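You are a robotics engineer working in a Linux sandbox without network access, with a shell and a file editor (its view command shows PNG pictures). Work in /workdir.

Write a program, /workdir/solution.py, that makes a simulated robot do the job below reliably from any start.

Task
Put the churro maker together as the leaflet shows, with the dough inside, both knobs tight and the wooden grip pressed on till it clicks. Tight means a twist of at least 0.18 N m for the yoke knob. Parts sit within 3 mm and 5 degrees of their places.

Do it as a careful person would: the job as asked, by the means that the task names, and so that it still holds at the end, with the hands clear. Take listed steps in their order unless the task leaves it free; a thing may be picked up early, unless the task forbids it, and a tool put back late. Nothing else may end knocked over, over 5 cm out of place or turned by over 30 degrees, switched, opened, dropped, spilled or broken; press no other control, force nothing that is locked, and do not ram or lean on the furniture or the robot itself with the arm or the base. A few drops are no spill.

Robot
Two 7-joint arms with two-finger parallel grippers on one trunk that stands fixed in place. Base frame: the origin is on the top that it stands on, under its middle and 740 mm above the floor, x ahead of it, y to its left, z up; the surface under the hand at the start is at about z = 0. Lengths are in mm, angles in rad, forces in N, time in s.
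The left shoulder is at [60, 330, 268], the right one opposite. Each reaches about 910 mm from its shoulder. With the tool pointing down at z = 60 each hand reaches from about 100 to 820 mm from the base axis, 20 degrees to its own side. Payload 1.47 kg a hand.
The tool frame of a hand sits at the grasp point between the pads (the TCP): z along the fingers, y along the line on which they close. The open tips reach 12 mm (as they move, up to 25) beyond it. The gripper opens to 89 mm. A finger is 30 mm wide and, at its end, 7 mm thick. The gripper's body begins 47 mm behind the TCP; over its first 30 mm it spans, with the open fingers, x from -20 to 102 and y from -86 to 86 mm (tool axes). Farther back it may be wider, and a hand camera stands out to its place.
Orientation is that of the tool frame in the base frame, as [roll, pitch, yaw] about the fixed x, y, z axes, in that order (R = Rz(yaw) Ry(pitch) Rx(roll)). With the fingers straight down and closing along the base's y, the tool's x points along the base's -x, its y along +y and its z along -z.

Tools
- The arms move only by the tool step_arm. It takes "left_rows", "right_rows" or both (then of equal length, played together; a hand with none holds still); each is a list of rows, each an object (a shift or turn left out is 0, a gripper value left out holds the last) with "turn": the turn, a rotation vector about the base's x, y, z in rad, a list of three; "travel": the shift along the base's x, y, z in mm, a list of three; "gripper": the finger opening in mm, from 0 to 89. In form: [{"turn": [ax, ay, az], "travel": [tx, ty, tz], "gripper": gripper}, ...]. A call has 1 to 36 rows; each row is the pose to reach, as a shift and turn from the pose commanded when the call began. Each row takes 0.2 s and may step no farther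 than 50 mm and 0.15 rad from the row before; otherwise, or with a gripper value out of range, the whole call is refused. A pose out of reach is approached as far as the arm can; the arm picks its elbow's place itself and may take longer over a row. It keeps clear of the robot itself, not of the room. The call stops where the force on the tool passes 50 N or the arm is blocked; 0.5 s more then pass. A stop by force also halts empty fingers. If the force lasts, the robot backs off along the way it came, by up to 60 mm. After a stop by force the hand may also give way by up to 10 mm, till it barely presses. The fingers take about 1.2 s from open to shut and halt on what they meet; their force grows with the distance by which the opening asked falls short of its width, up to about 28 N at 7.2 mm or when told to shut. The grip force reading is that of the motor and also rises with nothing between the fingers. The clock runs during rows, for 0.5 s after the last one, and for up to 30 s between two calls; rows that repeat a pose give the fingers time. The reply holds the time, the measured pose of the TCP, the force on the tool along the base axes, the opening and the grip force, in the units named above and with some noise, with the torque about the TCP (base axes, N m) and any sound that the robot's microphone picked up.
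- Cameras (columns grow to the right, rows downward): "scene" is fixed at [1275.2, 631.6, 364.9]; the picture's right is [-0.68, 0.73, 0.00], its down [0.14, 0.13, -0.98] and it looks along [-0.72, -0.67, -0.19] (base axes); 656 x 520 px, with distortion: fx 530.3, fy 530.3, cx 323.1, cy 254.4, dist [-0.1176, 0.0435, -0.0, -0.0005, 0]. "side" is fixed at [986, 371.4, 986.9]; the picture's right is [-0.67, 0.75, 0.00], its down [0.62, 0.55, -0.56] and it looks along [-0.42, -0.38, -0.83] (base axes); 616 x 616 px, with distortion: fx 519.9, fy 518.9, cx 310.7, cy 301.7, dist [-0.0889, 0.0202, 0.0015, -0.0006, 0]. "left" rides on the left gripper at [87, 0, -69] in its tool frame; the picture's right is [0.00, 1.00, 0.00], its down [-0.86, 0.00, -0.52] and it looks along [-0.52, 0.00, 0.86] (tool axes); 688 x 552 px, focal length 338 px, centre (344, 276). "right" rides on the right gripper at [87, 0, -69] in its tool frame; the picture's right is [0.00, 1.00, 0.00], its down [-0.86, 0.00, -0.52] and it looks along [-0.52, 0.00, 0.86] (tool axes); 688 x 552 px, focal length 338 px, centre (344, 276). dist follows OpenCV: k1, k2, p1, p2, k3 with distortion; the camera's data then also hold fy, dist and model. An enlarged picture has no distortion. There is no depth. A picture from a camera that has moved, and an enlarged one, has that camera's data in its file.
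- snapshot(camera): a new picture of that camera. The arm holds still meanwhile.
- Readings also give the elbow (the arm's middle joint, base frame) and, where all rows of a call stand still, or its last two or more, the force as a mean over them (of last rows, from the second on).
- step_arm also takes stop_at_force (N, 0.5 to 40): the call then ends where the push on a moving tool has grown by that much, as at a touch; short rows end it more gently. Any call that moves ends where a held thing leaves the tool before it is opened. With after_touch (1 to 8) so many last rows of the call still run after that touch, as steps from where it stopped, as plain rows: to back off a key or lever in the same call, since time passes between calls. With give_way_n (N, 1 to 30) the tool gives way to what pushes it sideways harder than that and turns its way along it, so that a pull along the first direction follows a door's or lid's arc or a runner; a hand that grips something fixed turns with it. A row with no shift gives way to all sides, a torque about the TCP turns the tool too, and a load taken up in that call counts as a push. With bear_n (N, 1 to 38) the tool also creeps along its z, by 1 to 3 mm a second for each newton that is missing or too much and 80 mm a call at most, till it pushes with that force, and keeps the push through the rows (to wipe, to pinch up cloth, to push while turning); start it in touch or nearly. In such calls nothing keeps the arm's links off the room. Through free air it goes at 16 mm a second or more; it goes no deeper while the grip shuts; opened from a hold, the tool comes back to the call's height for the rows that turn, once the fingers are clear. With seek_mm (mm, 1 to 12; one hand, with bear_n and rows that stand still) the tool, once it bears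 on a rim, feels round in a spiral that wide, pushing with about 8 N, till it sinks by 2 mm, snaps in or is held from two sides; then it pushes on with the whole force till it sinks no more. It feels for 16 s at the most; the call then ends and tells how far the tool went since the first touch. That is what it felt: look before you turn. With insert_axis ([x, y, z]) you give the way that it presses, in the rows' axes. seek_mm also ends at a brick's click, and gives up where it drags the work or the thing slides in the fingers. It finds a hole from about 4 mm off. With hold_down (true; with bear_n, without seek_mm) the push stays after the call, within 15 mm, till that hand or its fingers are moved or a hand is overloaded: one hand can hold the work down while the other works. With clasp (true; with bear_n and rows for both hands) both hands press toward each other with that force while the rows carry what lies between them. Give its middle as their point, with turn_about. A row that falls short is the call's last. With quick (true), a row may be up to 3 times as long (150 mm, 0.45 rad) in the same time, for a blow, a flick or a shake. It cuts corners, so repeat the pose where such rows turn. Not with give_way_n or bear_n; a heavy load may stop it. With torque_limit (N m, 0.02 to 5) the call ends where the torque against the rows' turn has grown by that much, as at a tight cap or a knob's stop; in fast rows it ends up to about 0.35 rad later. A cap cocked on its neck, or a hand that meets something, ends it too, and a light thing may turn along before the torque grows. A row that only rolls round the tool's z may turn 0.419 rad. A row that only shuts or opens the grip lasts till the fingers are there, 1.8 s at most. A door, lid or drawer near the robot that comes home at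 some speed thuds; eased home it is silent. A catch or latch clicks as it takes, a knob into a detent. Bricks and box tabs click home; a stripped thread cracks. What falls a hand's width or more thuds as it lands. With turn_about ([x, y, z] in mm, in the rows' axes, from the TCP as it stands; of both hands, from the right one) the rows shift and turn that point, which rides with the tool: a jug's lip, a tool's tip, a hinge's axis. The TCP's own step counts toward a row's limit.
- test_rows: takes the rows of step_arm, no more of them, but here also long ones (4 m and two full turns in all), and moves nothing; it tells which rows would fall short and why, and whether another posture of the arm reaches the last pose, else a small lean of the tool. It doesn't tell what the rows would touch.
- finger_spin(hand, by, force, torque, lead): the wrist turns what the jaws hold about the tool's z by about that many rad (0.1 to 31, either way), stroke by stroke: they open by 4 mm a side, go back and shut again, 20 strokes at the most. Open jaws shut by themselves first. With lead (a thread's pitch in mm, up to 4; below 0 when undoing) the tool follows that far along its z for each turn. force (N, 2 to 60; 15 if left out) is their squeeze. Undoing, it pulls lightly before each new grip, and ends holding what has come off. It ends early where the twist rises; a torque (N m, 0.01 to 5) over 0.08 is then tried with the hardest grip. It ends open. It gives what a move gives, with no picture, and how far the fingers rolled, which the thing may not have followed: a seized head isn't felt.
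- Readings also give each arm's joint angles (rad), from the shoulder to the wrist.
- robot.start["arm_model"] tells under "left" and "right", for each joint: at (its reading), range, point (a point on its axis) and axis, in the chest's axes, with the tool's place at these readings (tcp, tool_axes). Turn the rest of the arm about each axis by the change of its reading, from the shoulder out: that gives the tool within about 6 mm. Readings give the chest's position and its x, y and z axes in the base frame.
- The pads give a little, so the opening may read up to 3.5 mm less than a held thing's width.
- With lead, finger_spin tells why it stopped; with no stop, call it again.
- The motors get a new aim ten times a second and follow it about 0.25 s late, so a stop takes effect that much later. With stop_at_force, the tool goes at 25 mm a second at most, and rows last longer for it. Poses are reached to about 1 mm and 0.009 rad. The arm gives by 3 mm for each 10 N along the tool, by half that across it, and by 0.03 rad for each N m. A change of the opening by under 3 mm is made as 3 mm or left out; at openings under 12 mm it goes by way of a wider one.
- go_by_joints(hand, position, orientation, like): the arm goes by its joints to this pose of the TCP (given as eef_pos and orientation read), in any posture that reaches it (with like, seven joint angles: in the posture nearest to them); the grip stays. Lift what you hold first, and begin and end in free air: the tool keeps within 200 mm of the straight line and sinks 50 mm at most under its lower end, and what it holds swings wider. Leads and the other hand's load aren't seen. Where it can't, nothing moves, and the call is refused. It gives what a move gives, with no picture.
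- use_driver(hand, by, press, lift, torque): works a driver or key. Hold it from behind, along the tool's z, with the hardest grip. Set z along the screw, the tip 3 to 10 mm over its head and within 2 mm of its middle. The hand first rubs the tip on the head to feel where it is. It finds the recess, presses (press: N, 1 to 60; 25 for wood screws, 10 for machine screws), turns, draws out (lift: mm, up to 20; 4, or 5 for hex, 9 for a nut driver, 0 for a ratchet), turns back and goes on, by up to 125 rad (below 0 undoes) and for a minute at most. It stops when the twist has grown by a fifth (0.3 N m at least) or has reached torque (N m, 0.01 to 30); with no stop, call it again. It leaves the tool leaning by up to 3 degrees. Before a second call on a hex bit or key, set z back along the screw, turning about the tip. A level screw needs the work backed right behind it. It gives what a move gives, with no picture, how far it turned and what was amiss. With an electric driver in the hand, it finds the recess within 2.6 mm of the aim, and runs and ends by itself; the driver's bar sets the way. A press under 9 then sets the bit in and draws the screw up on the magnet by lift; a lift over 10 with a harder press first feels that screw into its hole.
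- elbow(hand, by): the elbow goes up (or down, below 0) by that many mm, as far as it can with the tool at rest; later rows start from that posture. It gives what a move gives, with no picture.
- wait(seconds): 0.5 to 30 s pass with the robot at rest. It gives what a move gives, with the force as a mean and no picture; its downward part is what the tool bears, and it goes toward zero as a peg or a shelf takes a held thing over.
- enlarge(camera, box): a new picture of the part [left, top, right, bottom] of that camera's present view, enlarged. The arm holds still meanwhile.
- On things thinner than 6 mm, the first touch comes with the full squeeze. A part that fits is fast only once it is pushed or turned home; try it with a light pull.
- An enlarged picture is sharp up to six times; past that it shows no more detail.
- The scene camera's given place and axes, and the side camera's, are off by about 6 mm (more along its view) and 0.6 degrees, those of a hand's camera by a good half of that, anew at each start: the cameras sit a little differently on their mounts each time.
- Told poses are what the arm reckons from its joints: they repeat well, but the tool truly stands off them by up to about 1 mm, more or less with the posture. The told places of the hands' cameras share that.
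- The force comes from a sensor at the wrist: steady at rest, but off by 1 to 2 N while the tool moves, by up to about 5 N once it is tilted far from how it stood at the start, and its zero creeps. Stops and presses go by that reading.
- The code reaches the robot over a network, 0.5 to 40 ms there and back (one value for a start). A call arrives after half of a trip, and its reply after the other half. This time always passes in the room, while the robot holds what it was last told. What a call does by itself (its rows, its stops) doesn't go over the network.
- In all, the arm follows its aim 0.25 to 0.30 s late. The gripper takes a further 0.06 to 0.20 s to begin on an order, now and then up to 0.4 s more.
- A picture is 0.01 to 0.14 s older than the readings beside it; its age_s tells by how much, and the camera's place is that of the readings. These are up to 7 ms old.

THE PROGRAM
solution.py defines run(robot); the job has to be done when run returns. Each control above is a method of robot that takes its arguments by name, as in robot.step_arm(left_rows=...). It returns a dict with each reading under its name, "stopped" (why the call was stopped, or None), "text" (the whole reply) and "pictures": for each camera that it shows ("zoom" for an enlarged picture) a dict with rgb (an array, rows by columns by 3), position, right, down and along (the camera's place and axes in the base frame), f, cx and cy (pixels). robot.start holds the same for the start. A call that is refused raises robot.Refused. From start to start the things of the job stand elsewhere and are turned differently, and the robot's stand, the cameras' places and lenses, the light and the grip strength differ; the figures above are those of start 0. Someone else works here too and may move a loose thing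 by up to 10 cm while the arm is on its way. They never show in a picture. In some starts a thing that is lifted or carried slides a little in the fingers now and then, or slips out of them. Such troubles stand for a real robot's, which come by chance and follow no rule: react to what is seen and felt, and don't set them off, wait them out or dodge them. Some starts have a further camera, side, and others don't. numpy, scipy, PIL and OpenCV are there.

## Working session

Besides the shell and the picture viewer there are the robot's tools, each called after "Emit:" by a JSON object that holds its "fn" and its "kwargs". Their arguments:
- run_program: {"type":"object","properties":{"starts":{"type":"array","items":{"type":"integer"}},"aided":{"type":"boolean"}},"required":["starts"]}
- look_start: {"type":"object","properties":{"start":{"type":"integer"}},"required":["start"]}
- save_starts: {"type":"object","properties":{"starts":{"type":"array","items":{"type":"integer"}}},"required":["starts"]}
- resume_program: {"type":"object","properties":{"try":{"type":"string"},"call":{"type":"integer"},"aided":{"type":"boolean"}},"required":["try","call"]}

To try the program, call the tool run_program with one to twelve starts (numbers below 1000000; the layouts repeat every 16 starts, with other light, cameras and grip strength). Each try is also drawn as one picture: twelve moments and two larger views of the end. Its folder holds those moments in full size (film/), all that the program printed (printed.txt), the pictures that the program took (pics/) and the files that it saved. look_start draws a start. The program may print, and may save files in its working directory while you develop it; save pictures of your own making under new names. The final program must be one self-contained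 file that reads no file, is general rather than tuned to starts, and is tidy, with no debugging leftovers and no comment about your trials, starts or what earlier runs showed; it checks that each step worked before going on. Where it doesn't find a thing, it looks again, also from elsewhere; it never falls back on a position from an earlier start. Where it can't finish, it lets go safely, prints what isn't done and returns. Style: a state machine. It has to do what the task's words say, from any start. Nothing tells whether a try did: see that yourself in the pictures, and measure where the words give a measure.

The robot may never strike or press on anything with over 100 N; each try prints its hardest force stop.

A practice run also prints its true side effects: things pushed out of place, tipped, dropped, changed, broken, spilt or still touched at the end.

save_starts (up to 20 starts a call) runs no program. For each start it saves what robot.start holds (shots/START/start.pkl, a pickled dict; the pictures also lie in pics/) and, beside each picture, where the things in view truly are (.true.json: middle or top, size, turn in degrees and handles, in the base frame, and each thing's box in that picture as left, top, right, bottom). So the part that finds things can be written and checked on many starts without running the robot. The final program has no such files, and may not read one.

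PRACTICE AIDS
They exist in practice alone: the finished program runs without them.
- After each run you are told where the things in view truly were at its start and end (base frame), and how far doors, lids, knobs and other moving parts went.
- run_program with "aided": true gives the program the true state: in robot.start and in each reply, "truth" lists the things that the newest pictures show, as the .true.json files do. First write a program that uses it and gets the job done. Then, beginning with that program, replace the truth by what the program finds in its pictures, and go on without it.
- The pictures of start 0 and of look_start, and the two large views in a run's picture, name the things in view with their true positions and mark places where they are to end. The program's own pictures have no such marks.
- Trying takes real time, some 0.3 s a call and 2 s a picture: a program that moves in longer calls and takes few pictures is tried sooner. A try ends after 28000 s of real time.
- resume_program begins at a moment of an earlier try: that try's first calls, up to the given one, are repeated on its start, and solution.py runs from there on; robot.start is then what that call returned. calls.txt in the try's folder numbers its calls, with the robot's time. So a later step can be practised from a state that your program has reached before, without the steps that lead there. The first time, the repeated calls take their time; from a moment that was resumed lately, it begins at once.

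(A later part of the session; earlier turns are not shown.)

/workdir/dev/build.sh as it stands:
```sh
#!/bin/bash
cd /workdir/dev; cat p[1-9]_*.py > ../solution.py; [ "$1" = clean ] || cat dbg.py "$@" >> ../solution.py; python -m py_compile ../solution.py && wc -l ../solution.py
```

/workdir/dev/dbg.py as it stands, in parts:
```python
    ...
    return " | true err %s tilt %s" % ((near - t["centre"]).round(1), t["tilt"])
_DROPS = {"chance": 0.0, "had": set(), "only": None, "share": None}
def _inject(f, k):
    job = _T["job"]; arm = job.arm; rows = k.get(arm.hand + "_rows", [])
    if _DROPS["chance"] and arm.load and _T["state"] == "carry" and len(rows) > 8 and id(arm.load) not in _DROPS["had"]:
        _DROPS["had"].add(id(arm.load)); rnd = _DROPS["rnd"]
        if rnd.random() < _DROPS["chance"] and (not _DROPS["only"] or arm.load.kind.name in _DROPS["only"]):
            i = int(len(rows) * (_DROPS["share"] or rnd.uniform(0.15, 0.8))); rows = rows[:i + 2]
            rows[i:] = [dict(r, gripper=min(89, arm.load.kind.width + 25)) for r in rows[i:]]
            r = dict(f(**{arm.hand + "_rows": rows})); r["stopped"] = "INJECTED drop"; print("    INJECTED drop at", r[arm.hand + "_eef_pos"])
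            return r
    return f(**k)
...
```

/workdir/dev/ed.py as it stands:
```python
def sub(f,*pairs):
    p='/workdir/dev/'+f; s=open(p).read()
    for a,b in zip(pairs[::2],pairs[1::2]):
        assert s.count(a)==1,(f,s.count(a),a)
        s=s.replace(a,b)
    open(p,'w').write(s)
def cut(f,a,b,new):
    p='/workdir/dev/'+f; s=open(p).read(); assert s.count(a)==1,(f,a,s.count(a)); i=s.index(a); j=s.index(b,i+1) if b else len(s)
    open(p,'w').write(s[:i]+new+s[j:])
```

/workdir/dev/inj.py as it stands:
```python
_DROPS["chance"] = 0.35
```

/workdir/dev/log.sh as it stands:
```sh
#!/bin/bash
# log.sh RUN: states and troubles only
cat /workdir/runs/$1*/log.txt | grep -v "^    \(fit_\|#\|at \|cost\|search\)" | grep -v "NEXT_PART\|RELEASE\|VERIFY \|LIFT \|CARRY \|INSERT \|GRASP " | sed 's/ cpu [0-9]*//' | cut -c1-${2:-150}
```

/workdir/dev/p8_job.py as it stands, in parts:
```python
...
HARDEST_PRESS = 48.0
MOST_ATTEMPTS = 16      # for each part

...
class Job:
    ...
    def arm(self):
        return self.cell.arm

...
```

```bash
cd /workdir/dev; for r in 035 036 037 038; do echo "== $r"; ./log.sh $r 170; done
```

```text
== 035
[   0.0 #191] RECOVER knob left [ 0.4  0.6  0.6  1.3 -0.3  1.4 -0. ]
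[ 369.2 #195] LOCATE knob left [-0.7 -0.7 -0.1  2.4 -0.1  1.5  0.1]
[ 415.1 #218] SET_DOWN knob right 
[ 428.8 #226] LOCATE knob right [ 0.6  0.6  0.5  2.  -1.6  1.1 -0.8]
[ 473.4 #251] SET_DOWN knob left 
[ 485.8 #259] LOCATE knob left [ 0.3  0.4  0.   2.3  2.5  0.6 -2.8]
[ 517.3 #280] TIGHTEN knob left 
[ 681.6 #286] LOCATE knob left [ 0.6  0.6  0.1  1.2 -0.1  1.3  0.3]
[ 714.7 #307] TIGHTEN knob left 
[ 879.5 #313] LOCATE grip left [ 0.4  0.3  0.4  1.7 -0.1  1.2 -0.4]
Not done: grip
== 036
[   0.0 #219] RECOVER plunger right [ 0.1 -0.2  0.5  2.1  0.1  1.2 -0.3]
[ 473.3 #223] LOCATE plunger right [-0.7 -0.7 -0.1  2.4 -0.1  1.5  0.1]
[ 512.7 #244] SET_DOWN plunger right 
[ 527.4 #252] LOCATE plunger right [-0.1 -0.   0.7  2.5 -0.1  0.8 -0.7]
[ 553.4 #267] SET_DOWN plunger right 
[ 570.6 #275] LOCATE plunger right [0.1 0.3 0.1 2.3 0.8 1.3 0.5]
[ 619.7 #299] LOCATE yoke right [ 0.3  0.2  0.3  1.7 -0.1  1.2 -0.1]
Not done: yoke, knob, knob, grip
== 037
[   0.0 #164] RECOVER plunger right [ 0.7 -0.  -0.2  2.  -0.   1.2 -0.3]
[ 330.9 #168] LOCATE plunger right [-0.1 -0.8 -0.5  2.3 -0.3  1.6  0.4]
[ 372.7 #190] SET_DOWN plunger right 
[ 388.4 #198] LOCATE plunger right [-0.   0.4  0.8  2.3 -2.8  0.3  2.5]
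[ 426.2 #217] SET_DOWN plunger left 
[ 440.7 #225] LOCATE plunger left [-0.2  0.6  0.6  2.5 -0.  -0.8 -0.4]
[ 483.6 #249] LOCATE yoke left [ 0.4  0.3  0.5  1.6 -0.1  1.3 -0.2]
Not done: yoke, knob, knob, grip
== 038
[   0.0 #458] RECOVER knob left [ 0.8 -0.1  0.6  2.3  0.1  0.9  0.3]
[ 983.5 #462] LOCATE knob left [-0.2 -0.8 -0.4  2.3 -0.3  1.6  0.3]
[1073.8 #498] SET_DOWN knob right 
[1090.4 #506] LOCATE knob right [ 0.2  0.5  0.7  2.  -0.4  1.4  0.1]
[1112.1 #521] SET_DOWN knob right 
[1125.6 #529] LOCATE knob right [ 0.4  0.   0.6  2.5  0.2  0.8 -2.6]
[1146.7 #544] SET_DOWN knob right 
SET_DOWN: stopped in row 4 (right hand): the held thing left the tool; the commanded pose is now the measured one
[1148.5 #547] RECOVER knob right [-1.  -0.4  1.8  2.1  0.6  1.5  0.2]
[1157.6 #551] LOCATE knob right [-1.2 -0.7  0.2  2.4  0.1  1.5 -0.2]
[1191.7 #572] SET_DOWN knob right 
[1203.0 #580] LOCATE knob right [-1.1 -0.8  2.   2.5  2.6  0.9 -2.2]
[1234.0 #598] SET_DOWN knob left 
SET_DOWN: stopped in row 28 (left hand): the held thing left the tool; the commanded pose is now the measured one
[1240.5 #601] RECOVER knob left [ 0.5  0.9 -0.4  1.3  0.6  1.6  0.4]
[1249.7 #605] LOCATE knob left [ 0.1 -0.9 -0.6  2.3 -0.4  1.7  0.5]
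[1290.5 #626] SET_DOWN knob left 
[1303.0 #634] LOCATE knob left [ 0.7  0.4 -0.3  2.3  2.5  0.6 -2.7]
LIFT: stopped in row 4 (left hand): the held thing left the tool; the commanded pose is now the measured one
[1325.3 #649] RECOVER knob left [ 0.8  0.6 -0.4  1.7  0.3  0.9 -0.5]
[1334.4 #653] LOCATE knob left [ 0.  -0.9 -0.5  2.3 -0.4  1.6  0.5]
[1383.8 #680] TIGHTEN knob left 
[1547.1 #686] LOCATE grip left [ 0.5  0.3  0.3  1.7 -0.1  1.2  0.4]
Not done: grip
```

```bash
cd /workdir/dev; grep "    at \|cost\|left the tool\|fit_\|SET_DOWN knob" ../runs/038*/log.txt | grep -v "^SET\|^LIFT" | cut -c1-175 | head -60; echo; grep "    at \|cost" ../runs/035*/log.txt | cut -c1-150
```

```text
    at [ 53.9 -83.9  21. ] tilt 0.0 yaw -162  | true err [-0.1  1.1 -0.5] tilt 180
    fit_001 knob 0.53 [ 54.5 -84.   21. ] tilt 0.0 yaw -159 | in tool [-0.2  0.1 45.2] tilt 45.1 yaw -39 | true err [ 0.5  1.  -0.5] tilt 180
    cost 267 hold [ 0.4  0.  11.7] tilt 45.0 yaw -180 w 27.6 sq 27.5 F [-1.1  0.4 -0.2]
[1073.8 #498 cpu 37] SET_DOWN knob right 
    fit_002 knob 0.71 [ 54.8 -84.1  52.1] tilt 0.2 yaw -9 | in tool [ 0.4  0.  11. ] tilt 45.0 yaw 180 | true err [-0.2  0.8  0.6] tilt 180
    fit_003 knob 0.72 [ 54.5 -84.1  48.8] tilt 1.5 yaw -9 | in tool [-1.8  0.  13.5] tilt 46.5 yaw 180 | true err [-0.2  0.8 -2.7] tilt 180
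    fit_004 knob 0.84 [330.7 -71.2  60.4] tilt 76.0 yaw -120 | in tool [ 0.4 -0.2 11.1] tilt 45.0 yaw 180 | true err [ 0.6 -0.  -0.2] tilt 104
    fit_005 knob 0.84 [330.9 -70.9  60.5] tilt 75.6 yaw -120 | in tool [ 0.6 -0.2 10.9] tilt 44.6 yaw 180 | true err [ 0.8  0.3 -0.1] tilt 104
    at [335.  -68.3  23.9] tilt 88.9 yaw -131  | true err [ 0.1  0.1 -0.9] tilt 90
    fit_006 knob 0.82 [335.1 -68.6  23.9] tilt 88.9 yaw -133 | in tool [13.6  0.  54.3] tilt 89.9 yaw -107 | true err [-0.1 -0.  -0.9] tilt 90
    cost 215 hold [14.1  0.  16.8] tilt 89.9 yaw 0 w 26.7 sq 27.6 F [-1.4  0.  -0.8]
[1112.1 #521 cpu 46] SET_DOWN knob right 
    fit_007 knob 0.88 [334.9 -68.4  55. ] tilt 88.9 yaw 36 | in tool [14.1 -0.1 15.7] tilt 89.9 yaw -0 | true err [ 0.9 -0.   0.2] tilt 90
    fit_008 knob 0.89 [334.8 -68.5  54.6] tilt 87.5 yaw 47 | in tool [14.  -0.1 16. ] tilt 88.4 yaw 0 | true err [ 0.9 -0.1  0.1] tilt 90
    fit_009 knob 0.88 [191.3 -25.   59.9] tilt 76.1 yaw 20 | in tool [14.1 -0.1 15.8] tilt 89.9 yaw -0 | true err [-0.1 -0.5 -0.6] tilt 105
    fit_010 knob 0.88 [191.4 -25.   59.6] tilt 77.5 yaw 19 | in tool [14.  -0.1 16.1] tilt 88.5 yaw 0 | true err [ 0.  -0.5 -0.7] tilt 105
    at [189.5 -25.7  26.2] tilt 90.0 yaw -158  | true err [0.3 1.  1.2] tilt 90
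    fit_011 knob 0.75 [190.9 -26.2  26.2] tilt 90.0 yaw -155 | in tool [-14.8   1.3  61.6] tilt 56.9 yaw 0 | true err [1.6 0.9 1.2] tilt 90
    cost 125 hold [-15.9   0.   29.5] tilt 57.0 yaw 0 w 26.7 sq 27.9 F [-1.4  0.1 -0.2]
[1146.7 #544 cpu 50] SET_DOWN knob right 
    fit_012 knob 0.74 [189.5 -26.5  55.3] tilt 90.0 yaw -66 | in tool [-15.9  -0.   30.6] tilt 57.0 yaw -0 | true err [1.3 0.3 0.3] tilt 90
    fit_013 knob 0.74 [190.9 -25.9  56. ] tilt 89.1 yaw -143 | in tool [-14.9  -0.   29.2] tilt 57.9 yaw 0 | true err [2.8 0.8 0.8] tilt 90
    #547 step_arm p [218.5, -15.4, 140.2] F [-1.3, 0.1, -0.7] T [-0.04, -0.08, 0.01] w 0.0 sq 16.5 ['stopped in row 4 (right hand): the held thing left the tool; the commanded
    at [228.2 -26.4  33. ] tilt 0.0 yaw 177  | true err [ 0.2  0.6 -0.5] tilt 180
    fit_014 knob 0.79 [228.5 -26.7  33. ] tilt 0.0 yaw 172 | in tool [ 5.7  0.8 43.1] tilt 20.2 yaw -150 | true err [ 0.5  0.3 -0.5] tilt 180
    cost 251 hold [ 5.2 -0.   9.1] tilt 19.8 yaw 180 w 28.8 sq 27.9 F [-1.1 -0.2 -0.6]
[1191.7 #572 cpu 60] SET_DOWN knob right 
    fit_015 knob 0.82 [228.8 -26.   63.8] tilt 0.1 yaw -160 | in tool [ 5.2 -0.1  8. ] tilt 19.8 yaw -180 | true err [0.8 1.  0.3] tilt 180
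    fit_016 knob 0.84 [228.5 -26.2  63.9] tilt 2.3 yaw -160 | in tool [ 4.8 -0.1  8. ] tilt 22.1 yaw -180 | true err [0.9 1.  0.4] tilt 180
    fit_017 knob 0.83 [431.1  89.3  60.6] tilt 76.0 yaw -121 | in tool [ 5.2 -0.1  8. ] tilt 19.8 yaw -180 | true err [0.3 1.1 1. ] tilt 104
    fit_018 knob 0.85 [431.   89.2  60.1] tilt 78.2 yaw -121 | in tool [ 4.7 -0.1  8.1] tilt 22.1 yaw -180 | true err [0.2 1.1 1. ] tilt 104
    at [424.5  87.9  26.2] tilt 90.0 yaw -117  | true err [-1.   0.4  1.2] tilt 90
    fit_019 knob 0.83 [425.3  88.4  26.2] tilt 90.0 yaw 64 | in tool [ 5.9 -0.1 63.9] tilt 33.9 yaw -180 | true err [-0.1  0.8  1.2] tilt 90
    cost 124 hold [ 5.9  0.  33.3] tilt 33.9 yaw 0 w 26.7 sq 28.1 F [ 0.3 -0.4 -0.7]
[1234.0 #598 cpu 66] SET_DOWN knob left 
    fit_020 knob 0.91 [425.   88.2  55.9] tilt 90.0 yaw -26 | in tool [ 5.9 -0.1 33.8] tilt 33.9 yaw 0 | true err [0.5 0.7 0.9] tilt 90
    fit_021 knob 0.91 [424.9  88.1  55.8] tilt 89.2 yaw -108 | in tool [ 5.8 -0.1 33.9] tilt 33.1 yaw 0 | true err [0.4 0.6 0.9] tilt 90
    #601 step_arm p [554.8, 94.0, 76.3] F [0.8, -0.4, -0.7] T [0.03, 0.15, -0.04] w 0.0 sq 19.7 ['stopped in row 28 (left hand): the held thing left the tool; the commanded po
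    at [563.   97.   26.2] tilt 90.0 yaw -161  | true err [-0.1  0.7  1.2] tilt 90
    fit_022 knob 0.75 [565.1  98.8  26.2] tilt 90.0 yaw -165 | in tool [-13.7  -0.6  60.6] tilt 56.9 yaw -0 | true err [2.1 1.9 1.2] tilt 90
    cost 133 hold [-15.5   0.   29.7] tilt 57.1 yaw 0 w 26.7 sq 28.0 F [ 0.7 -0.6 -0.4]
[1290.5 #626 cpu 83] SET_DOWN knob left 
    fit_023 knob 0.78 [565.3  99.   56.2] tilt 89.9 yaw 7 | in tool [-15.5  -0.2  29.3] tilt 57.1 yaw 0 | true err [3.1 0.7 1.2] tilt 90
    fit_024 knob 0.77 [564.3  98.5  56.6] tilt 89.0 yaw -160 | in tool [-16.7  -0.1  29.5] tilt 58.2 yaw -0 | true err [2.1 0.2 1.4] tilt 90
    fit_025 knob 0.77 [601.7  89.2  41.5] tilt 0.2 yaw -40 | in tool [-15.5  -0.1  29.7] tilt 57.1 yaw 0 | true err [-0.3  1.2  3. ] tilt 0
    fit_026 knob 0.76 [601.8  89.1  40.1] tilt 0.6 yaw -40 | in tool [-16.7  -0.1  30.7] tilt 56.3 yaw 0 | true err [-0.3  1.1  1.6] tilt 0
    at [603.1  88.9  12. ] tilt 0.0 yaw -1  | true err [ 0.1 -0.1 -0.5] tilt 0
    fit_027 knob 0.71 [602.6  88.8  12. ] tilt 0.0 yaw 1 | in tool [-0.1  0.7 60.8] tilt 0.2 yaw -39 | true err [-0.4 -0.2 -0.5] tilt 0
    cost 0 hold [-0.7 -0.  33. ] tilt 0.0 yaw 0 w 26.7 sq 27.5 F [ 0.6 -0.1 -0.4]
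    #649 step_arm p [603.0, 88.9, 74.9] F [0.6, 0.1, -0.5] T [-0.02, 0.1, 0.0] w 0.0 sq 9.4 ['stopped in row 4 (left hand): the held thing left the tool; the commanded pose is
    at [601.   88.7  12. ] tilt 0.0 yaw -10  | true err [ 0.  -0.3 -0.5] tilt 0
    fit_028 knob 0.73 [600.5  88.5  12. ] tilt 0.0 yaw -3 | in tool [-0.3  1.2 60.7] tilt 0.2 yaw -34 | true err [-0.5 -0.5 -0.5] tilt 0
    cost 0 hold [ 0.1 -0.  33.3] tilt 0.1 yaw 0 w 26.7 sq 27.9 F [ 0.5  0.  -0.4]
    fit_029 knob 0.80 [453.2 -55.1 201.1] tilt 0.2 yaw -50 | in tool [ 0.1  0.  33.2] tilt 0.1 yaw -0 | true err [-0.8 -0.  -0.4] tilt 0
    fit_030 knob 0.82 [453.5 -55.5 201.9] tilt 1.2 yaw -50 | in tool [ 0.6 -0.  32.4] tilt 1.1 yaw 0 | true err [-0.3 -0.6  0.4] tilt 0
    fit_031 frame 0.83 [510.  -55.1  12. ] tilt 0.0 yaw -0 | in tool [ 36.5 -44.4 222.1] tilt 0.2 yaw -50
    fit_032 knob 0.71 [453.8 -53.8 169. ] tilt 0.0 yaw -0 | in tool [-0.  -0.6 59.2] tilt 0.3 yaw -24 | true err [-0.2  1.2 -0.5] tilt 0

    at [ 470.7 -187.2   33. ] tilt 0.0 yaw -155  | true err [-0.3 -0.2 -0.5] tilt 180
    cost 246 hold [ 7.1 -0.   9.8] tilt 27.9 yaw -180 w 28.0 sq 28.0 F [0.  0.1 0.7]
    at [484.8  92.3  26.2] tilt 90.0 yaw 18  | true err [ 0.1 -0.5  1.2] tilt 90
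    cost 123 hold [-16.1  -0.   29.6] tilt 57.1 yaw 0 w 26.8 sq 27.9 F [-0.8 -1.   1.4]
    at [599.7  89.8  12. ] tilt 0.0 yaw -5  | true err [ 0.7 -1.2 -0.5] tilt 0
    cost 0 hold [-0.3 -0.  32.9] tilt 0.1 yaw 0 w 26.8 sq 27.9 F [-0.4  0.1  0.3]
    at [145.1 -45.4  12. ] tilt 0.0 yaw 11  | true err [-0.9 -0.4 -0.5] tilt 0
    cost 7 hold [-0.5  0.  32.7] tilt 0.1 yaw 0 w 28.0 sq 28.1 F [-0.2  0.4  0.6]
```

```bash
cd /workdir/dev; python - <<'E'
from ed import *
sub('p8_job.py','MOST_ATTEMPTS = 16 ','MOST_ATTEMPTS = 24 ')
sub('dbg.py','''_T["state"] == "carry" and len(rows) > 8 and id(arm.load) not in _DROPS["had"]:
        _DROPS["had"].add(id(arm.load)); rnd''','''_T["state"] in ("carry", "set_down") and len(rows) > 8 and "stop_at_force" not in k and _DROPS["had"].count(id(arm.load)) < 3:
        _DROPS["had"].append(id(arm.load)); rnd''','"had": set()','"had": []','rnd.uniform(0.15, 0.8)','rnd.uniform(0.1, 0.7)')
E
./build.sh inj.py
```

```text
2093 ../solution.py
```

Emit:
{"fn": "run_program", "kwargs": {"starts": [112,113,114,117,119,120,122,124], "aided": true}}

```text
start 112: the program ran to its end; ended at 577 s after 240 calls; force stops 0; side effects: none; picture: runs/039_start112/film.png
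truly, at the start (base frame, mm): star nozzle middle [643.0, -154.0, 34.0], turned 99.0 degrees; dough barrel middle [864.0, -12.0, 55.0], turned 70.0 degrees; roll of dough middle [634.0, 111.0, 41.0], turned 166.0 degrees; plunger middle [307.0, -160.0, 57.0], turned 77.0 degrees; yoke bar middle [310.0, 50.0, 30.0], turned -180.0 degrees; yoke knob middle [161.0, -135.0, 23.0], turned -35.0 degrees; yoke knob middle [263.0, -11.0, 23.0], turned -102.0 degrees; plunger grip middle [132.0, 9.0, 29.0], turned 175.0 degrees; churro maker frame middle [510.0, -55.0, 98.0], turned -180.0 degrees; churro work board middle [510.0, -25.0, 19.0], turned -180.0 degrees; leaflet middle [771.0, -320.0, 133.0], turned -178.0 degrees
truly, at the end (base frame, mm): star nozzle middle [614.0, -213.0, 29.0], turned -88.0 degrees; dough barrel middle [864.0, -12.0, 55.0], turned 70.0 degrees; roll of dough middle [634.0, 111.0, 41.0], turned 166.0 degrees; plunger middle [307.0, -160.0, 57.0], turned 77.0 degrees; yoke bar middle [310.0, 50.0, 30.0], turned -180.0 degrees; yoke knob middle [161.0, -135.0, 23.0], turned -35.0 degrees; yoke knob middle [263.0, -11.0, 23.0], turned -102.0 degrees; plunger grip middle [132.0, 9.0, 29.0], turned 175.0 degrees
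done: []

start 113: the program ran to its end; ended at 1999 s after 826 calls; force stops 0; side effects: cm dough was dropped, not set down; cm plunger was dropped, not set down; picture: runs/039_start113/film.png
truly, at the start (base frame, mm): star nozzle middle [732.0, -145.0, 34.0], turned 162.0 degrees; dough barrel middle [695.0, -4.0, 55.0], turned 70.0 degrees; roll of dough middle [577.0, 55.0, 41.0], turned 27.0 degrees; plunger middle [323.0, -221.0, 49.0], turned -14.0 degrees; yoke bar middle [310.0, 50.0, 30.0], turned -180.0 degrees; yoke knob middle [376.0, -2.0, 23.0], turned -137.0 degrees; yoke knob middle [90.0, -70.0, 13.0], turned -82.0 degrees; plunger grip middle [180.0, -135.0, 29.0], turned 1.0 degrees; churro maker frame middle [510.0, -55.0, 98.0], turned -180.0 degrees; churro work board middle [510.0, -25.0, 19.0], turned -180.0 degrees
truly, at the end (base frame, mm): star nozzle middle [510.0, -54.0, 68.0], turned 150.0 degrees; dough barrel middle [509.0, -54.0, 115.0], turned 89.0 degrees; roll of dough middle [510.0, -55.0, 101.0], turned -53.0 degrees; plunger middle [509.0, -55.0, 175.0], turned -41.0 degrees; yoke bar middle [510.0, -55.0, 163.0], turned -180.0 degrees; yoke knob middle [454.0, -55.0, 180.0], turned -54.0 degrees; yoke knob middle [566.0, -55.0, 180.0], turned 37.0 degrees; plunger grip middle [509.0, -55.0, 223.0], turned 6.0 degrees
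done: ['nozzle', 'barrel', 'dough', 'plunger', 'yoke', 'knob', 'knob', 'grip']

start 114: the program ran to its end; ended at 1028 s after 529 calls; force stops 0; side effects: cm yoke was dropped, not set down; cm dough was dropped, not set down; picture: runs/039_start114/film.png
truly, at the start (base frame, mm): star nozzle middle [734.0, -81.0, 34.0], turned 78.0 degrees; dough barrel middle [868.0, -26.0, 55.0], turned 34.0 degrees; roll of dough middle [614.0, 65.0, 41.0], turned 29.0 degrees; plunger middle [325.0, -177.0, 57.0], turned 58.0 degrees; yoke bar middle [310.0, 50.0, 30.0], turned 180.0 degrees; yoke knob middle [253.0, 2.0, 23.0], turned -24.0 degrees; yoke knob middle [241.0, -132.0, 23.0], turned -141.0 degrees; plunger grip middle [165.0, -146.0, 29.0], turned -169.0 degrees; churro maker frame middle [510.0, -55.0, 98.0], turned -180.0 degrees; churro work board middle [510.0, -25.0, 19.0], turned -180.0 degrees
truly, at the end (base frame, mm): star nozzle middle [510.0, -54.0, 68.0], turned -1.0 degrees; dough barrel middle [511.0, -55.0, 115.0], turned 28.0 degrees; roll of dough middle [512.0, -55.0, 101.0], turned 10.0 degrees; plunger middle [511.0, -55.0, 175.0], turned 81.0 degrees; yoke bar middle [520.0, 1.0, 30.0], turned 180.0 degrees; yoke knob middle [253.0, 2.0, 23.0], turned -24.0 degrees; yoke knob middle [241.0, -132.0, 23.0], turned -141.0 degrees; plunger grip middle [165.0, -146.0, 29.0], turned -169.0 degrees
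done: ['nozzle', 'barrel', 'dough', 'plunger']

start 117: the program ran to its end; ended at 1764 s after 691 calls; force stops 0; side effects: cm barrel was dropped, not set down; cm nozzle was dropped, not set down; picture: runs/039_start117/film.png
truly, at the start (base frame, mm): star nozzle middle [693.0, -148.0, 32.0], turned 87.0 degrees; dough barrel middle [814.0, -22.0, 55.0], turned 14.0 degrees; roll of dough middle [702.0, 63.0, 41.0], turned -146.0 degrees; plunger middle [306.0, -148.0, 57.0], turned 132.0 degrees; yoke bar middle [310.0, 50.0, 30.0], turned -180.0 degrees; yoke knob middle [180.0, -180.0, 23.0], turned -28.0 degrees; yoke knob middle [236.0, -211.0, 13.0], turned 2.0 degrees; plunger grip middle [121.0, -72.0, 29.0], turned 100.0 degrees; churro maker frame middle [510.0, -55.0, 98.0], turned -180.0 degrees; churro work board middle [510.0, -25.0, 19.0], turned -180.0 degrees; leaflet middle [773.0, -322.0, 133.0], turned 179.0 degrees
truly, at the end (base frame, mm): star nozzle middle [510.0, -54.0, 68.0], turned -92.0 degrees; dough barrel middle [511.0, -55.0, 115.0], turned -7.0 degrees; roll of dough middle [509.0, -54.0, 101.0], turned -161.0 degrees; plunger middle [510.0, -55.0, 175.0], turned 161.0 degrees; yoke bar middle [510.0, -55.0, 163.0], turned 180.0 degrees; yoke knob middle [566.0, -55.0, 180.0], turned -41.0 degrees; yoke knob middle [454.0, -55.0, 180.0], turned -167.0 degrees; plunger grip middle [510.0, -55.0, 223.0], turned 97.0 degrees
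done: ['nozzle', 'barrel', 'dough', 'plunger', 'yoke', 'knob', 'knob', 'grip']

start 119: the program ran to its end; ended at 1357 s after 510 calls; force stops 0; side effects: cm nozzle was dropped, not set down; cm plunger was dropped, not set down; cm dough was dropped, not set down; picture: runs/039_start119/film.png
truly, at the start (base frame, mm): star nozzle middle [518.0, -209.0, 22.0], turned -118.0 degrees; dough barrel middle [805.0, -90.0, 55.0], turned 111.0 degrees; roll of dough middle [742.0, 103.0, 41.0], turned 68.0 degrees; plunger middle [295.0, -180.0, 57.0], turned -54.0 degrees; yoke bar middle [310.0, 50.0, 30.0], turned -180.0 degrees; yoke knob middle [129.0, 10.0, 23.0], turned 163.0 degrees; yoke knob middle [187.0, -132.0, 23.0], turned 106.0 degrees; plunger grip middle [360.0, -14.0, 29.0], turned -139.0 degrees; churro maker frame middle [510.0, -55.0, 98.0], turned -180.0 degrees; churro work board middle [510.0, -25.0, 19.0], turned -180.0 degrees
truly, at the end (base frame, mm): star nozzle middle [510.0, -55.0, 68.0], turned -12.0 degrees; dough barrel middle [510.0, -55.0, 115.0], turned 110.0 degrees; roll of dough middle [511.0, -55.0, 101.0], turned 96.0 degrees; plunger middle [510.0, -55.0, 175.0], turned 177.0 degrees; yoke bar middle [509.0, -55.0, 163.0], turned 180.0 degrees; yoke knob middle [566.0, -55.0, 180.0], turned 116.0 degrees; yoke knob middle [454.0, -55.0, 180.0], turned 114.0 degrees; plunger grip middle [510.0, -55.0, 223.0], turned -171.0 degrees
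done: ['nozzle', 'barrel', 'dough', 'plunger', 'yoke', 'knob', 'knob', 'grip']

start 120: the program ran to its end; ended at 1228 s after 558 calls; force stops 0; side effects: none; picture: runs/039_start120/film.png
truly, at the start (base frame, mm): star nozzle middle [685.0, -107.0, 32.0], turned 46.0 degrees; dough barrel middle [762.0, -17.0, 55.0], turned -44.0 degrees; roll of dough middle [293.0, 107.0, 41.0], turned 178.0 degrees; plunger middle [447.0, -213.0, 45.0], turned 124.0 degrees; yoke bar middle [260.0, 50.0, 30.0], turned -180.0 degrees; yoke knob middle [137.0, -87.0, 23.0], turned 93.0 degrees; yoke knob middle [255.0, -35.0, 23.0], turned 161.0 degrees; plunger grip middle [102.0, -12.0, 29.0], turned -13.0 degrees; churro maker frame middle [460.0, -55.0, 98.0], turned -180.0 degrees; churro work board middle [460.0, -25.0, 19.0], turned -180.0 degrees; leaflet middle [716.0, -319.0, 133.0], turned -180.0 degrees
truly, at the end (base frame, mm): star nozzle middle [461.0, -54.0, 68.0], turned 29.0 degrees; dough barrel middle [461.0, -55.0, 115.0], turned -42.0 degrees; roll of dough middle [460.0, -57.0, 101.0], turned 107.0 degrees; plunger middle [461.0, -55.0, 175.0], turned 141.0 degrees; yoke bar middle [364.0, 22.0, 18.0], turned -161.0 degrees; yoke knob middle [137.0, -87.0, 23.0], turned 93.0 degrees; yoke knob middle [255.0, -35.0, 23.0], turned 161.0 degrees; plunger grip middle [102.0, -12.0, 29.0], turned -13.0 degrees
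done: ['nozzle', 'barrel', 'dough', 'plunger']

start 122: the program ran to its end; ended at 850 s after 434 calls; force stops 0; side effects: cm nozzle on the floor; picture: runs/039_start122/film.png
truly, at the start (base frame, mm): star nozzle middle [643.0, -129.0, 32.0], turned -147.0 degrees; dough barrel middle [861.0, 2.0, 55.0], turned -175.0 degrees; roll of dough middle [428.0, 53.0, 41.0], turned -119.0 degrees; plunger middle [381.0, -138.0, 57.0], turned -67.0 degrees; yoke bar middle [310.0, 50.0, 30.0], turned 180.0 degrees; yoke knob middle [212.0, -171.0, 23.0], turned -47.0 degrees; yoke knob middle [95.0, -3.0, 11.0], turned 129.0 degrees; plunger grip middle [181.0, -100.0, 29.0], turned 148.0 degrees; churro maker frame middle [510.0, -55.0, 98.0], turned -180.0 degrees; churro work board middle [510.0, -25.0, 19.0], turned -180.0 degrees
truly, at the end (base frame, mm): star nozzle middle [834.0, -472.0, -719.0], turned -134.0 degrees; dough barrel middle [861.0, 2.0, 55.0], turned -175.0 degrees; roll of dough middle [428.0, 53.0, 41.0], turned -119.0 degrees; plunger middle [381.0, -138.0, 57.0], turned -67.0 degrees; yoke bar middle [310.0, 50.0, 30.0], turned -180.0 degrees; yoke knob middle [212.0, -171.0, 23.0], turned -47.0 degrees; yoke knob middle [95.0, -3.0, 11.0], turned 129.0 degrees; plunger grip middle [181.0, -100.0, 29.0], turned 148.0 degrees
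done: []

start 124: the program ran to its end; ended at 655 s after 346 calls; force stops 0; side effects: none; picture: runs/039_start124/film.png
truly, at the start (base frame, mm): star nozzle middle [681.0, -134.0, 34.0], turned -103.0 degrees; dough barrel middle [640.0, 8.0, 55.0], turned 110.0 degrees; roll of dough middle [595.0, 99.0, 41.0], turned 74.0 degrees; plunger middle [397.0, -188.0, 57.0], turned -44.0 degrees; yoke bar middle [260.0, 50.0, 30.0], turned -180.0 degrees; yoke knob middle [74.0, -97.0, 23.0], turned -15.0 degrees; yoke knob middle [330.0, 4.0, 23.0], turned 87.0 degrees; plunger grip middle [258.0, -42.0, 29.0], turned 131.0 degrees; churro maker frame middle [460.0, -55.0, 98.0], turned -180.0 degrees; churro work board middle [460.0, -25.0, 19.0], turned -180.0 degrees; leaflet middle [669.0, -328.0, 133.0], turned 178.0 degrees
truly, at the end (base frame, mm): star nozzle middle [460.0, -55.0, 68.0], turned -134.0 degrees; dough barrel middle [460.0, -55.0, 115.0], turned 109.0 degrees; roll of dough middle [460.0, -53.0, 101.0], turned 41.0 degrees; plunger middle [460.0, -55.0, 175.0], turned -31.0 degrees; yoke bar middle [337.0, 0.0, 18.0], turned -122.0 degrees; yoke knob middle [74.0, -97.0, 23.0], turned -15.0 degrees; yoke knob middle [296.0, 195.0, 11.0], turned -68.0 degrees; plunger grip middle [258.0, -42.0, 29.0], turned 131.0 degrees
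done: ['nozzle', 'barrel', 'dough', 'plunger']
```

```bash
cd /workdir/dev; for r in 112 114 120 124; do echo "== $r"; ./log.sh 039_start$r 200 | grep -v "frame \[" | awk '/INJECTED drop at/{last=NR} {a[NR]=$0} END{for(i=last;i<=NR && i<last+14;i++)print a[i]; print "..." a[NR]}'; done; for r in 112 113 114 117 119 120 122 124; do echo $r $(grep -c "INJECTED drop at" ../runs/039_start$r/log.txt) $(grep -c "stopped in row.*left the tool" ../runs/039_start$r/log.txt); done
```

```text
== 112
    INJECTED drop at [512.7, -55.7, 247.5]
CARRY: INJECTED drop
[ 135.9 #46] RECOVER nozzle right [ 0.5  0.2  0.1  1.8 -0.   1.2  0. ]
[ 144.2 #50] LOCATE nozzle right [-0.3 -0.8 -0.4  2.3 -0.3  1.6  0.3]
[ 231.1 #77] SET_DOWN nozzle right 
SET_DOWN: stopped in row 23 (right hand): the held thing left the tool; the commanded pose is now the measured one
[ 237.2 #80] RECOVER nozzle right [ 0.6  0.6 -0.1  1.4  0.6  1.3  1. ]
[ 247.8 #84] LOCATE nozzle right [-0.1 -0.8 -0.5  2.3 -0.3  1.6  0.4]
GRASP: there is no way to take the nozzle
[ 278.8 #104] RECOVER nozzle right [ 0.4  0.4 -0.2  1.7  0.1  1.1 -1.8]
[ 295.7 #108] LOCATE nozzle right [-0.4 -0.8 -0.3  2.4 -0.2  1.5  0.3]
GRASP: there is no way to take the nozzle
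[ 309.7 #118] RECOVER nozzle left [ 0.6  0.6  0.2  1.7 -0.2  0.4 -1.6]
[ 328.1 #123] LOCATE nozzle left [-0.6 -0.7 -0.2  2.4 -0.1  1.5  0.1]
...Not done: nozzle, barrel, dough, plunger, yoke, knob, knob, grip
== 114
    INJECTED drop at [519.0, 13.0, 254.0]
SET_DOWN: INJECTED drop
[ 785.0 #383] RECOVER yoke left [ 0.9  0.3 -0.3  1.6  0.1  1.3  0.6]
[ 793.9 #387] LOCATE yoke left [ 0.1 -0.9 -0.6  2.3 -0.4  1.6  0.5]
GRASP: there is no way to take the yoke
[ 817.9 #401] RECOVER yoke left [ 0.8  0.1 -0.2  2.2  0.   0.6  1.7]
[ 828.3 #405] LOCATE yoke left [ 0.2 -1.  -0.6  2.3 -0.5  1.7  0.6]
GRASP: there is no way to take the yoke
[ 839.7 #415] RECOVER yoke right [ 0.2 -0.1  0.4  2.1  0.1  0.9 -1.8]
[ 852.4 #420] LOCATE yoke right [-0.8 -0.7 -0.   2.4 -0.   1.5  0. ]
GRASP: there is no way to take the yoke
[ 861.0 #428] RECOVER yoke right [-0.1 -0.1  0.7  2.1  0.1  0.9 -1.8]
[ 873.6 #433] LOCATE yoke right [-1.1 -0.7  0.2  2.4  0.1  1.5 -0.1]
GRASP: there is no way to take the yoke
...Not done: yoke, knob, knob, grip
== 120
    INJECTED drop at [384.9, 0.8, 227.7]
CARRY: INJECTED drop
[ 893.9 #387] RECOVER yoke right [ 0.7 -0.   0.1  2.1  0.   1.1  0.8]
[ 902.7 #391] LOCATE yoke right [-0.  -0.9 -0.5  2.3 -0.4  1.6  0.5]
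GRASP: there is no way to take the yoke
[ 971.9 #417] RECOVER yoke right [ 0.7  0.1  0.1  2.2 -0.   0.9 -1.7]
[ 987.0 #422] LOCATE yoke right [-0.3 -0.8 -0.3  2.3 -0.2  1.5  0.3]
GRASP: there is no way to take the yoke
[ 999.1 #432] RECOVER yoke left [ 0.8 -0.  -0.   2.3 -0.   0.9 -2.4]
[1014.0 #437] LOCATE yoke left [-0.4 -0.8 -0.3  2.4 -0.2  1.5  0.2]
GRASP: there is no way to take the yoke
[1023.7 #445] RECOVER yoke left [ 0.5 -0.1  0.3  2.3  0.   0.9  1.4]
[1034.4 #449] LOCATE yoke left [-0.1 -0.8 -0.4  2.3 -0.3  1.6  0.4]
GRASP: there is no way to take the yoke
...Not done: yoke, knob, knob, grip
== 124
    INJECTED drop at [368.8, -17.1, 277.1]
CARRY: INJECTED drop
[ 373.2 #189] RECOVER yoke left [ 0.5 -0.   0.3  2.   0.   1.2  0.8]
[ 381.8 #193] LOCATE yoke left [-0.2 -0.8 -0.4  2.3 -0.3  1.6  0.4]
GRASP: there is no way to take the yoke
[ 404.9 #207] RECOVER yoke left [ 0.7 -0.1  0.2  2.3  0.   0.9  1.4]
[ 416.3 #211] LOCATE yoke left [ 0.  -0.9 -0.5  2.3 -0.4  1.6  0.5]
GRASP: there is no way to take the yoke
[ 428.8 #221] RECOVER yoke right [ 1.6 -0.1 -0.7  2.3 -0.1  0.9  1.1]
[ 440.0 #225] LOCATE yoke right [ 0.5 -1.2 -0.7  2.3 -0.7  1.9  0.8]
GRASP: there is no way to take the yoke
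[ 449.4 #233] RECOVER yoke right [ 2.5 -0.7 -1.4  2.2 -0.8  1.2 -1.2]
[ 463.1 #238] LOCATE yoke right [ 0.4 -1.1 -0.7  2.3 -0.6  1.8  0.7]
GRASP: there is no way to take the yoke
...Not done: yoke, knob, knob, grip
112 1 2
113 9 5
114 6 2
117 7 0
119 6 0
120 4 3
122 1 0
124 1 0
```

```bash
cd /workdir/dev; wc -l p*.py; cat p2_shapes.py
```

```text
   90 p1_geom.py
  185 p2_shapes.py
  270 p3_vision.py
  259 p4_find.py
  387 p5_plan.py
  141 p6_arm.py
  256 p7_cell.py
  386 p8_job.py
   11 parts.py
 1985 total


# ---------------------------------------------------------------- shapes

@dataclass(eq=False)
class Block:
    """A convex solid: its corners for drawing, and the round-cornered box about it for distances."""
    colour: str
    corners: np.ndarray
    middle: np.ndarray
    half: np.ndarray
    rounding: float

    def distance(self, points):
        q = np.abs(points - self.middle) - self.half
        x, y, z = q[..., 0], q[..., 1], q[..., 2]
        side = np.hypot(np.maximum(x, 0), np.maximum(y, 0)) + np.minimum(np.maximum(x, y), 0) - self.rounding
        return np.hypot(np.maximum(side, 0), np.maximum(z, 0)) + np.minimum(np.maximum(side, z), 0)

    @cached_property
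    def skin(self):
        """Points all over the surface."""
        size = self.half + (self.rounding, self.rounding, 0)
        step = 5.0 if size.max() < 46 else 10.0
        grid = np.array(list(product(*[np.linspace(-s, s, int(2 * s / step) + 2) for s in size])))
        grid = grid[(np.abs(grid) > size - 1e-6).any(1)]
        if self.rounding:
            grid[:, :2] *= self.rounding / np.maximum(np.hypot(*grid[:, :2].T), self.rounding)[:, None]
        return grid + self.middle


@dataclass(eq=False)
class Rim:
    """A closed edge on a face that looks up (1) or down (-1); one in a bore shows only through its mouth."""
    loop: np.ndarray
    facing: int = 1
    mouth: np.ndarray = None


@dataclass(eq=False)
class Shape:
    blocks: list
    rims: list = ()
    mouth: np.ndarray = None    # of a hollow shape: the edge through which its inside shows

    def __post_init__(self):
        self.corners = np.vstack([block.corners for block in self.blocks])
        low, high = self.corners.min(0), self.corners.max(0)
        self.middle, self.height = (low + high) / 2, high[2]
        self.radius = np.linalg.norm(self.corners - self.middle, axis=1).max()
        self.is_round = self.blocks[0].rounding > 0

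    def distance(self, points):
        return np.min([block.distance(points) for block in self.blocks], axis=0)

    @cached_property
    def skin(self):
        points = np.vstack([block.skin for block in self.blocks])
        return points[self.distance(points) > -0.5]


def lathe(colour, *profile, x=0.0):
    """A turned solid from (radius, height) pairs."""
    radii, heights = np.array(profile, float).T
    corners = np.vstack([circle(r, h, 48 if r > 8 else 20, x) for r, h in profile])
    middle = np.array([x, 0, (heights.min() + heights.max()) / 2])
    return Block(colour, corners, middle, np.array([0, 0, np.ptp(heights) / 2]), radii.max())


def box(colour, xs, ys, zs, fillet=0.0):
    corners = np.array(list(product(xs, ys, zs)), float)
    middle, half = corners.mean(0), np.ptp(corners, axis=0) / 2
    if fillet:
        ball = unit(np.array(list(product((0, 1, 2), repeat=3))[1:], float)) - 1
        corners = (corners[:, None] + np.sign(corners - middle)[:, None] * fillet * ball).reshape(-1, 3)
    return Block(colour, corners, middle, half, 0.0)


def squeezed(shape, share):
    """A shape for drawing, narrowed along its y."""
    return Shape([replace(block, corners=block.corners * [1, share, 1]) for block in shape.blocks],
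                 [replace(rim, loop=rim.loop * [1, share, 1]) for rim in shape.rims])


def round_rim(radius, height, facing=1, x=0.0, mouth=None):
    return Rim(circle(radius, height, 48, x), facing, None if mouth is None else circle(*mouth, 48, x))


def square_rim(x, y, height, facing=1):
    return Rim(np.array([[x, y, height], [-x, y, height], [-x, -y, height], [x, -y, height]], float), facing)


STUDS = (56.5, -56.5)
STUD_TOP = 171.0
THREAD_PITCH = 1.25
THREAD_LENGTH = 7.7     # how far a knob has to be screwed down once it has slid onto its stud
RELEASE = 10    # how far the fingers open to let go

FRAME = Shape(
    [box("red", (-85, 85), (-60, 60), (0, 12), 4.3), box("red", (-68.3, 68.3), (-32.8, 32.8), (44.6, 54.5))]
    + [lathe("steel", (6.9, 12), (6.9, 144.8), x=x) for x in STUDS]
    + [lathe("steel", (4, 145), (4, 169), (3, STUD_TOP), x=x) for x in STUDS],
    [round_rim(10.9, 54.5)] + [round_rim(r, h, x=x) for x in STUDS for r, h in ((6.9, 144.8), (3, STUD_TOP))])
BOARD = Shape([box("wood", (-400, 400), (-165, 165), (0, 12))], [square_rim(400, 165, 12)])
RING = Shape([lathe("wood", (23, 0), (23, 26))], [round_rim(23, 26), round_rim(11.5, 26)])
NOZZLE = Shape(
    [lathe("brass", (29, 21.7), (29, 43.7)), lathe("brass", (6.5, 0), (10, 12), (10, 21.7))],
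    [round_rim(25.6, 42.3), round_rim(4.4, 26, mouth=(25.6, 42.3))])
BARREL = Shape(
    [lathe("steel", (25.2, 0.3), (25.2, 84))],
    [round_rim(25.2, 84), round_rim(22.1, 84), round_rim(22, 0, mouth=(22.1, 84)),
     round_rim(25.2, 0.3, -1), round_rim(22, 0.3, -1)], circle(22.1, 84, 48))
DOUGH = Shape([lathe("cream", (17.1, 0), (19.5, 3.4), (19.5, 54.6), (17.1, 58))],
              [round_rim(17.1, 58), round_rim(17.1, 0, -1)])
PLUNGER = Shape(
    [lathe("white", (20, 0), (21.7, 2), (21.7, 12)), lathe("steel", (4.85, 12), (4.85, 87.5), (3.7, 90))],
    [round_rim(3.7, 90)])
YOKE = Shape(
    [box("red", (-70.2, 70.2), (-14.7, 14.7), (0, 12))],
    [round_rim(r, 12, x=x) for r, x in ((4.75, STUDS[0]), (6.1, 0), (4.75, STUDS[1]))])
KNOB = Shape([lathe("black", (13, 7), (14.2, 8.7), (14.2, 19.3), (12.7, 21)),
              lathe("brass", (8.5, 0), (9, 0.5), (9, 7))], [round_rim(13, 21)])
GRIP = Shape([lathe("brown", (13, 14), (21, 17.3), (22.9, 19.6), (22.9, 25.7), (20.9, 29.4), (11, 33)),
              lathe("brown", (13, 0), (13, 14))])

LEAFLET = Shape([box("white", (-210, 210), (0, 3), (0, 292))])
LEAFLET_LEAN = 0.44
SUPPORTS = Shape([box("wood", (x - 5, x + 5), (-25, 25), (-12, 2)) for x in (-30, 30)])
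ABOVE_FRAME = Shape([box("grey", (-85, 85), (-60, 60), (0, 240))])      # as far as a part on it may stand out
SHOULDERS = {"left": np.array([60.0, 330.0, 268.0]), "right": np.array([60.0, -330.0, 268.0])}
TRUNK_FOOT = Shape([lathe("grey", (53, 0), (53, 30)), box("black", (-40, 40), (-36, 36), (30, 92)),
                    box("black", (-100, 75), (-27, 27), (92, 108))])
TRUNK_POST = Shape([box("black", (-26, 26), (-19, 19), (0, 500))])
ARM_BASE = Shape([lathe("white", (68, 0), (68, 330))])
ROBOT = [(TRUNK_FOOT, pose()), (TRUNK_POST, pose([-12, 0, 104], turn([0, -0.24, 0]))),
         *((ARM_BASE, pose(shoulder * [1, 1, 0])) for shoulder in SHOULDERS.values())]


@dataclass(eq=False)
class Kind:
    """A kind of part: how it looks, lies and is held, and where it goes."""
    name: str
    shape: Shape
    colour: str
    tilts: tuple    # the tilts, in degrees, at which it comes to rest
    lying: float    # the tilt, in degrees, at which it can be let go to lie on its side
    width: float    # between the fingers
    tips: tuple     # heights for the finger tips when it is taken along its axis
    waists: tuple   # heights at which it is taken aslant
    seat: float     # the height of its foot in the frame
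    lead: float     # how far above its seat it could first catch on something

    @property
    def is_round(self):
        return self.shape.is_round


NOZZLE_KIND = Kind("nozzle", NOZZLE, "brass", (0, 20, 46, 90, 180), 90, 58, (26, 32), (33,), 33.5, 21)
BARREL_KIND = Kind("barrel", BARREL, None, (0, 17, 90), 90, 50, (50, 60), (60,), 60.3, 18)
DOUGH_KIND = Kind("dough", DOUGH, None, (0, 20, 90), 90, 39, (38, 43), (40,), 60.0, 86)
PLUNGER_KIND = Kind("plunger", PLUNGER, "white", (0, 19, 102), 102, 10, (55, 65), (55, 78), 118.0, 28)
YOKE_KIND = Kind("yoke", YOKE, "red", (0,), 0, 30, (3,), (6,), 145.0, 64)
KNOB_KIND = Kind("knob", KNOB, "black", (0, 25, 54, 90, 180), 104, 29, (8, 11, 14), (14,), 157.0, 14.5)
GRIP_KIND = Kind("grip", GRIP, "brown", (0, 20, 62, 140, 180), 84, 46, (11, 15), (23,), 195.0, 14)


def finger_reach(opening):
    """How far the finger tips stand beyond the TCP."""
    return float(np.interp(opening, (0, 30, 45, 58, 75, 89), (25, 24.7, 23.6, 21.8, 17.6, 12)))


@lru_cache(maxsize=None)
def gripper_shape(opening):
    """The fingers with their links, then body, back box, camera and wrist, in the tool frame."""
    tip, inner = finger_reach(opening), opening / 2
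    blocks = []
    for side in (-1, 1):
        spans = ((15, 0, 7, 12, 0), (15, 0, 15, 40, 11), (15, 0, 19, 52, 38), (15, 0, 30, 66, 48),
                 (8, 15, 38, 70, 52), (8, 28, 47, 88, 60))
        blocks += [box("black", (-x, x), (side * (inner + y0), side * (inner + y1)), (tip - z0, tip - z1))
                   for x, y0, y1, z0, z1 in spans]
    blocks += [box("white", (-29, 29), (-54, 54), (-80, -47)), box("white", (-39, 39), (-54, 54), (-155, -80)),
               box("black", (-61, -35), (-18, 18), (-124, -83)), box("black", (68, 103), (-15, 15), (-102, -62)),
               box("black", (39, 72), (-7, 7), (-138, -92)), lathe("white", (56, -290), (56, -155))]
    return Shape(blocks)
```

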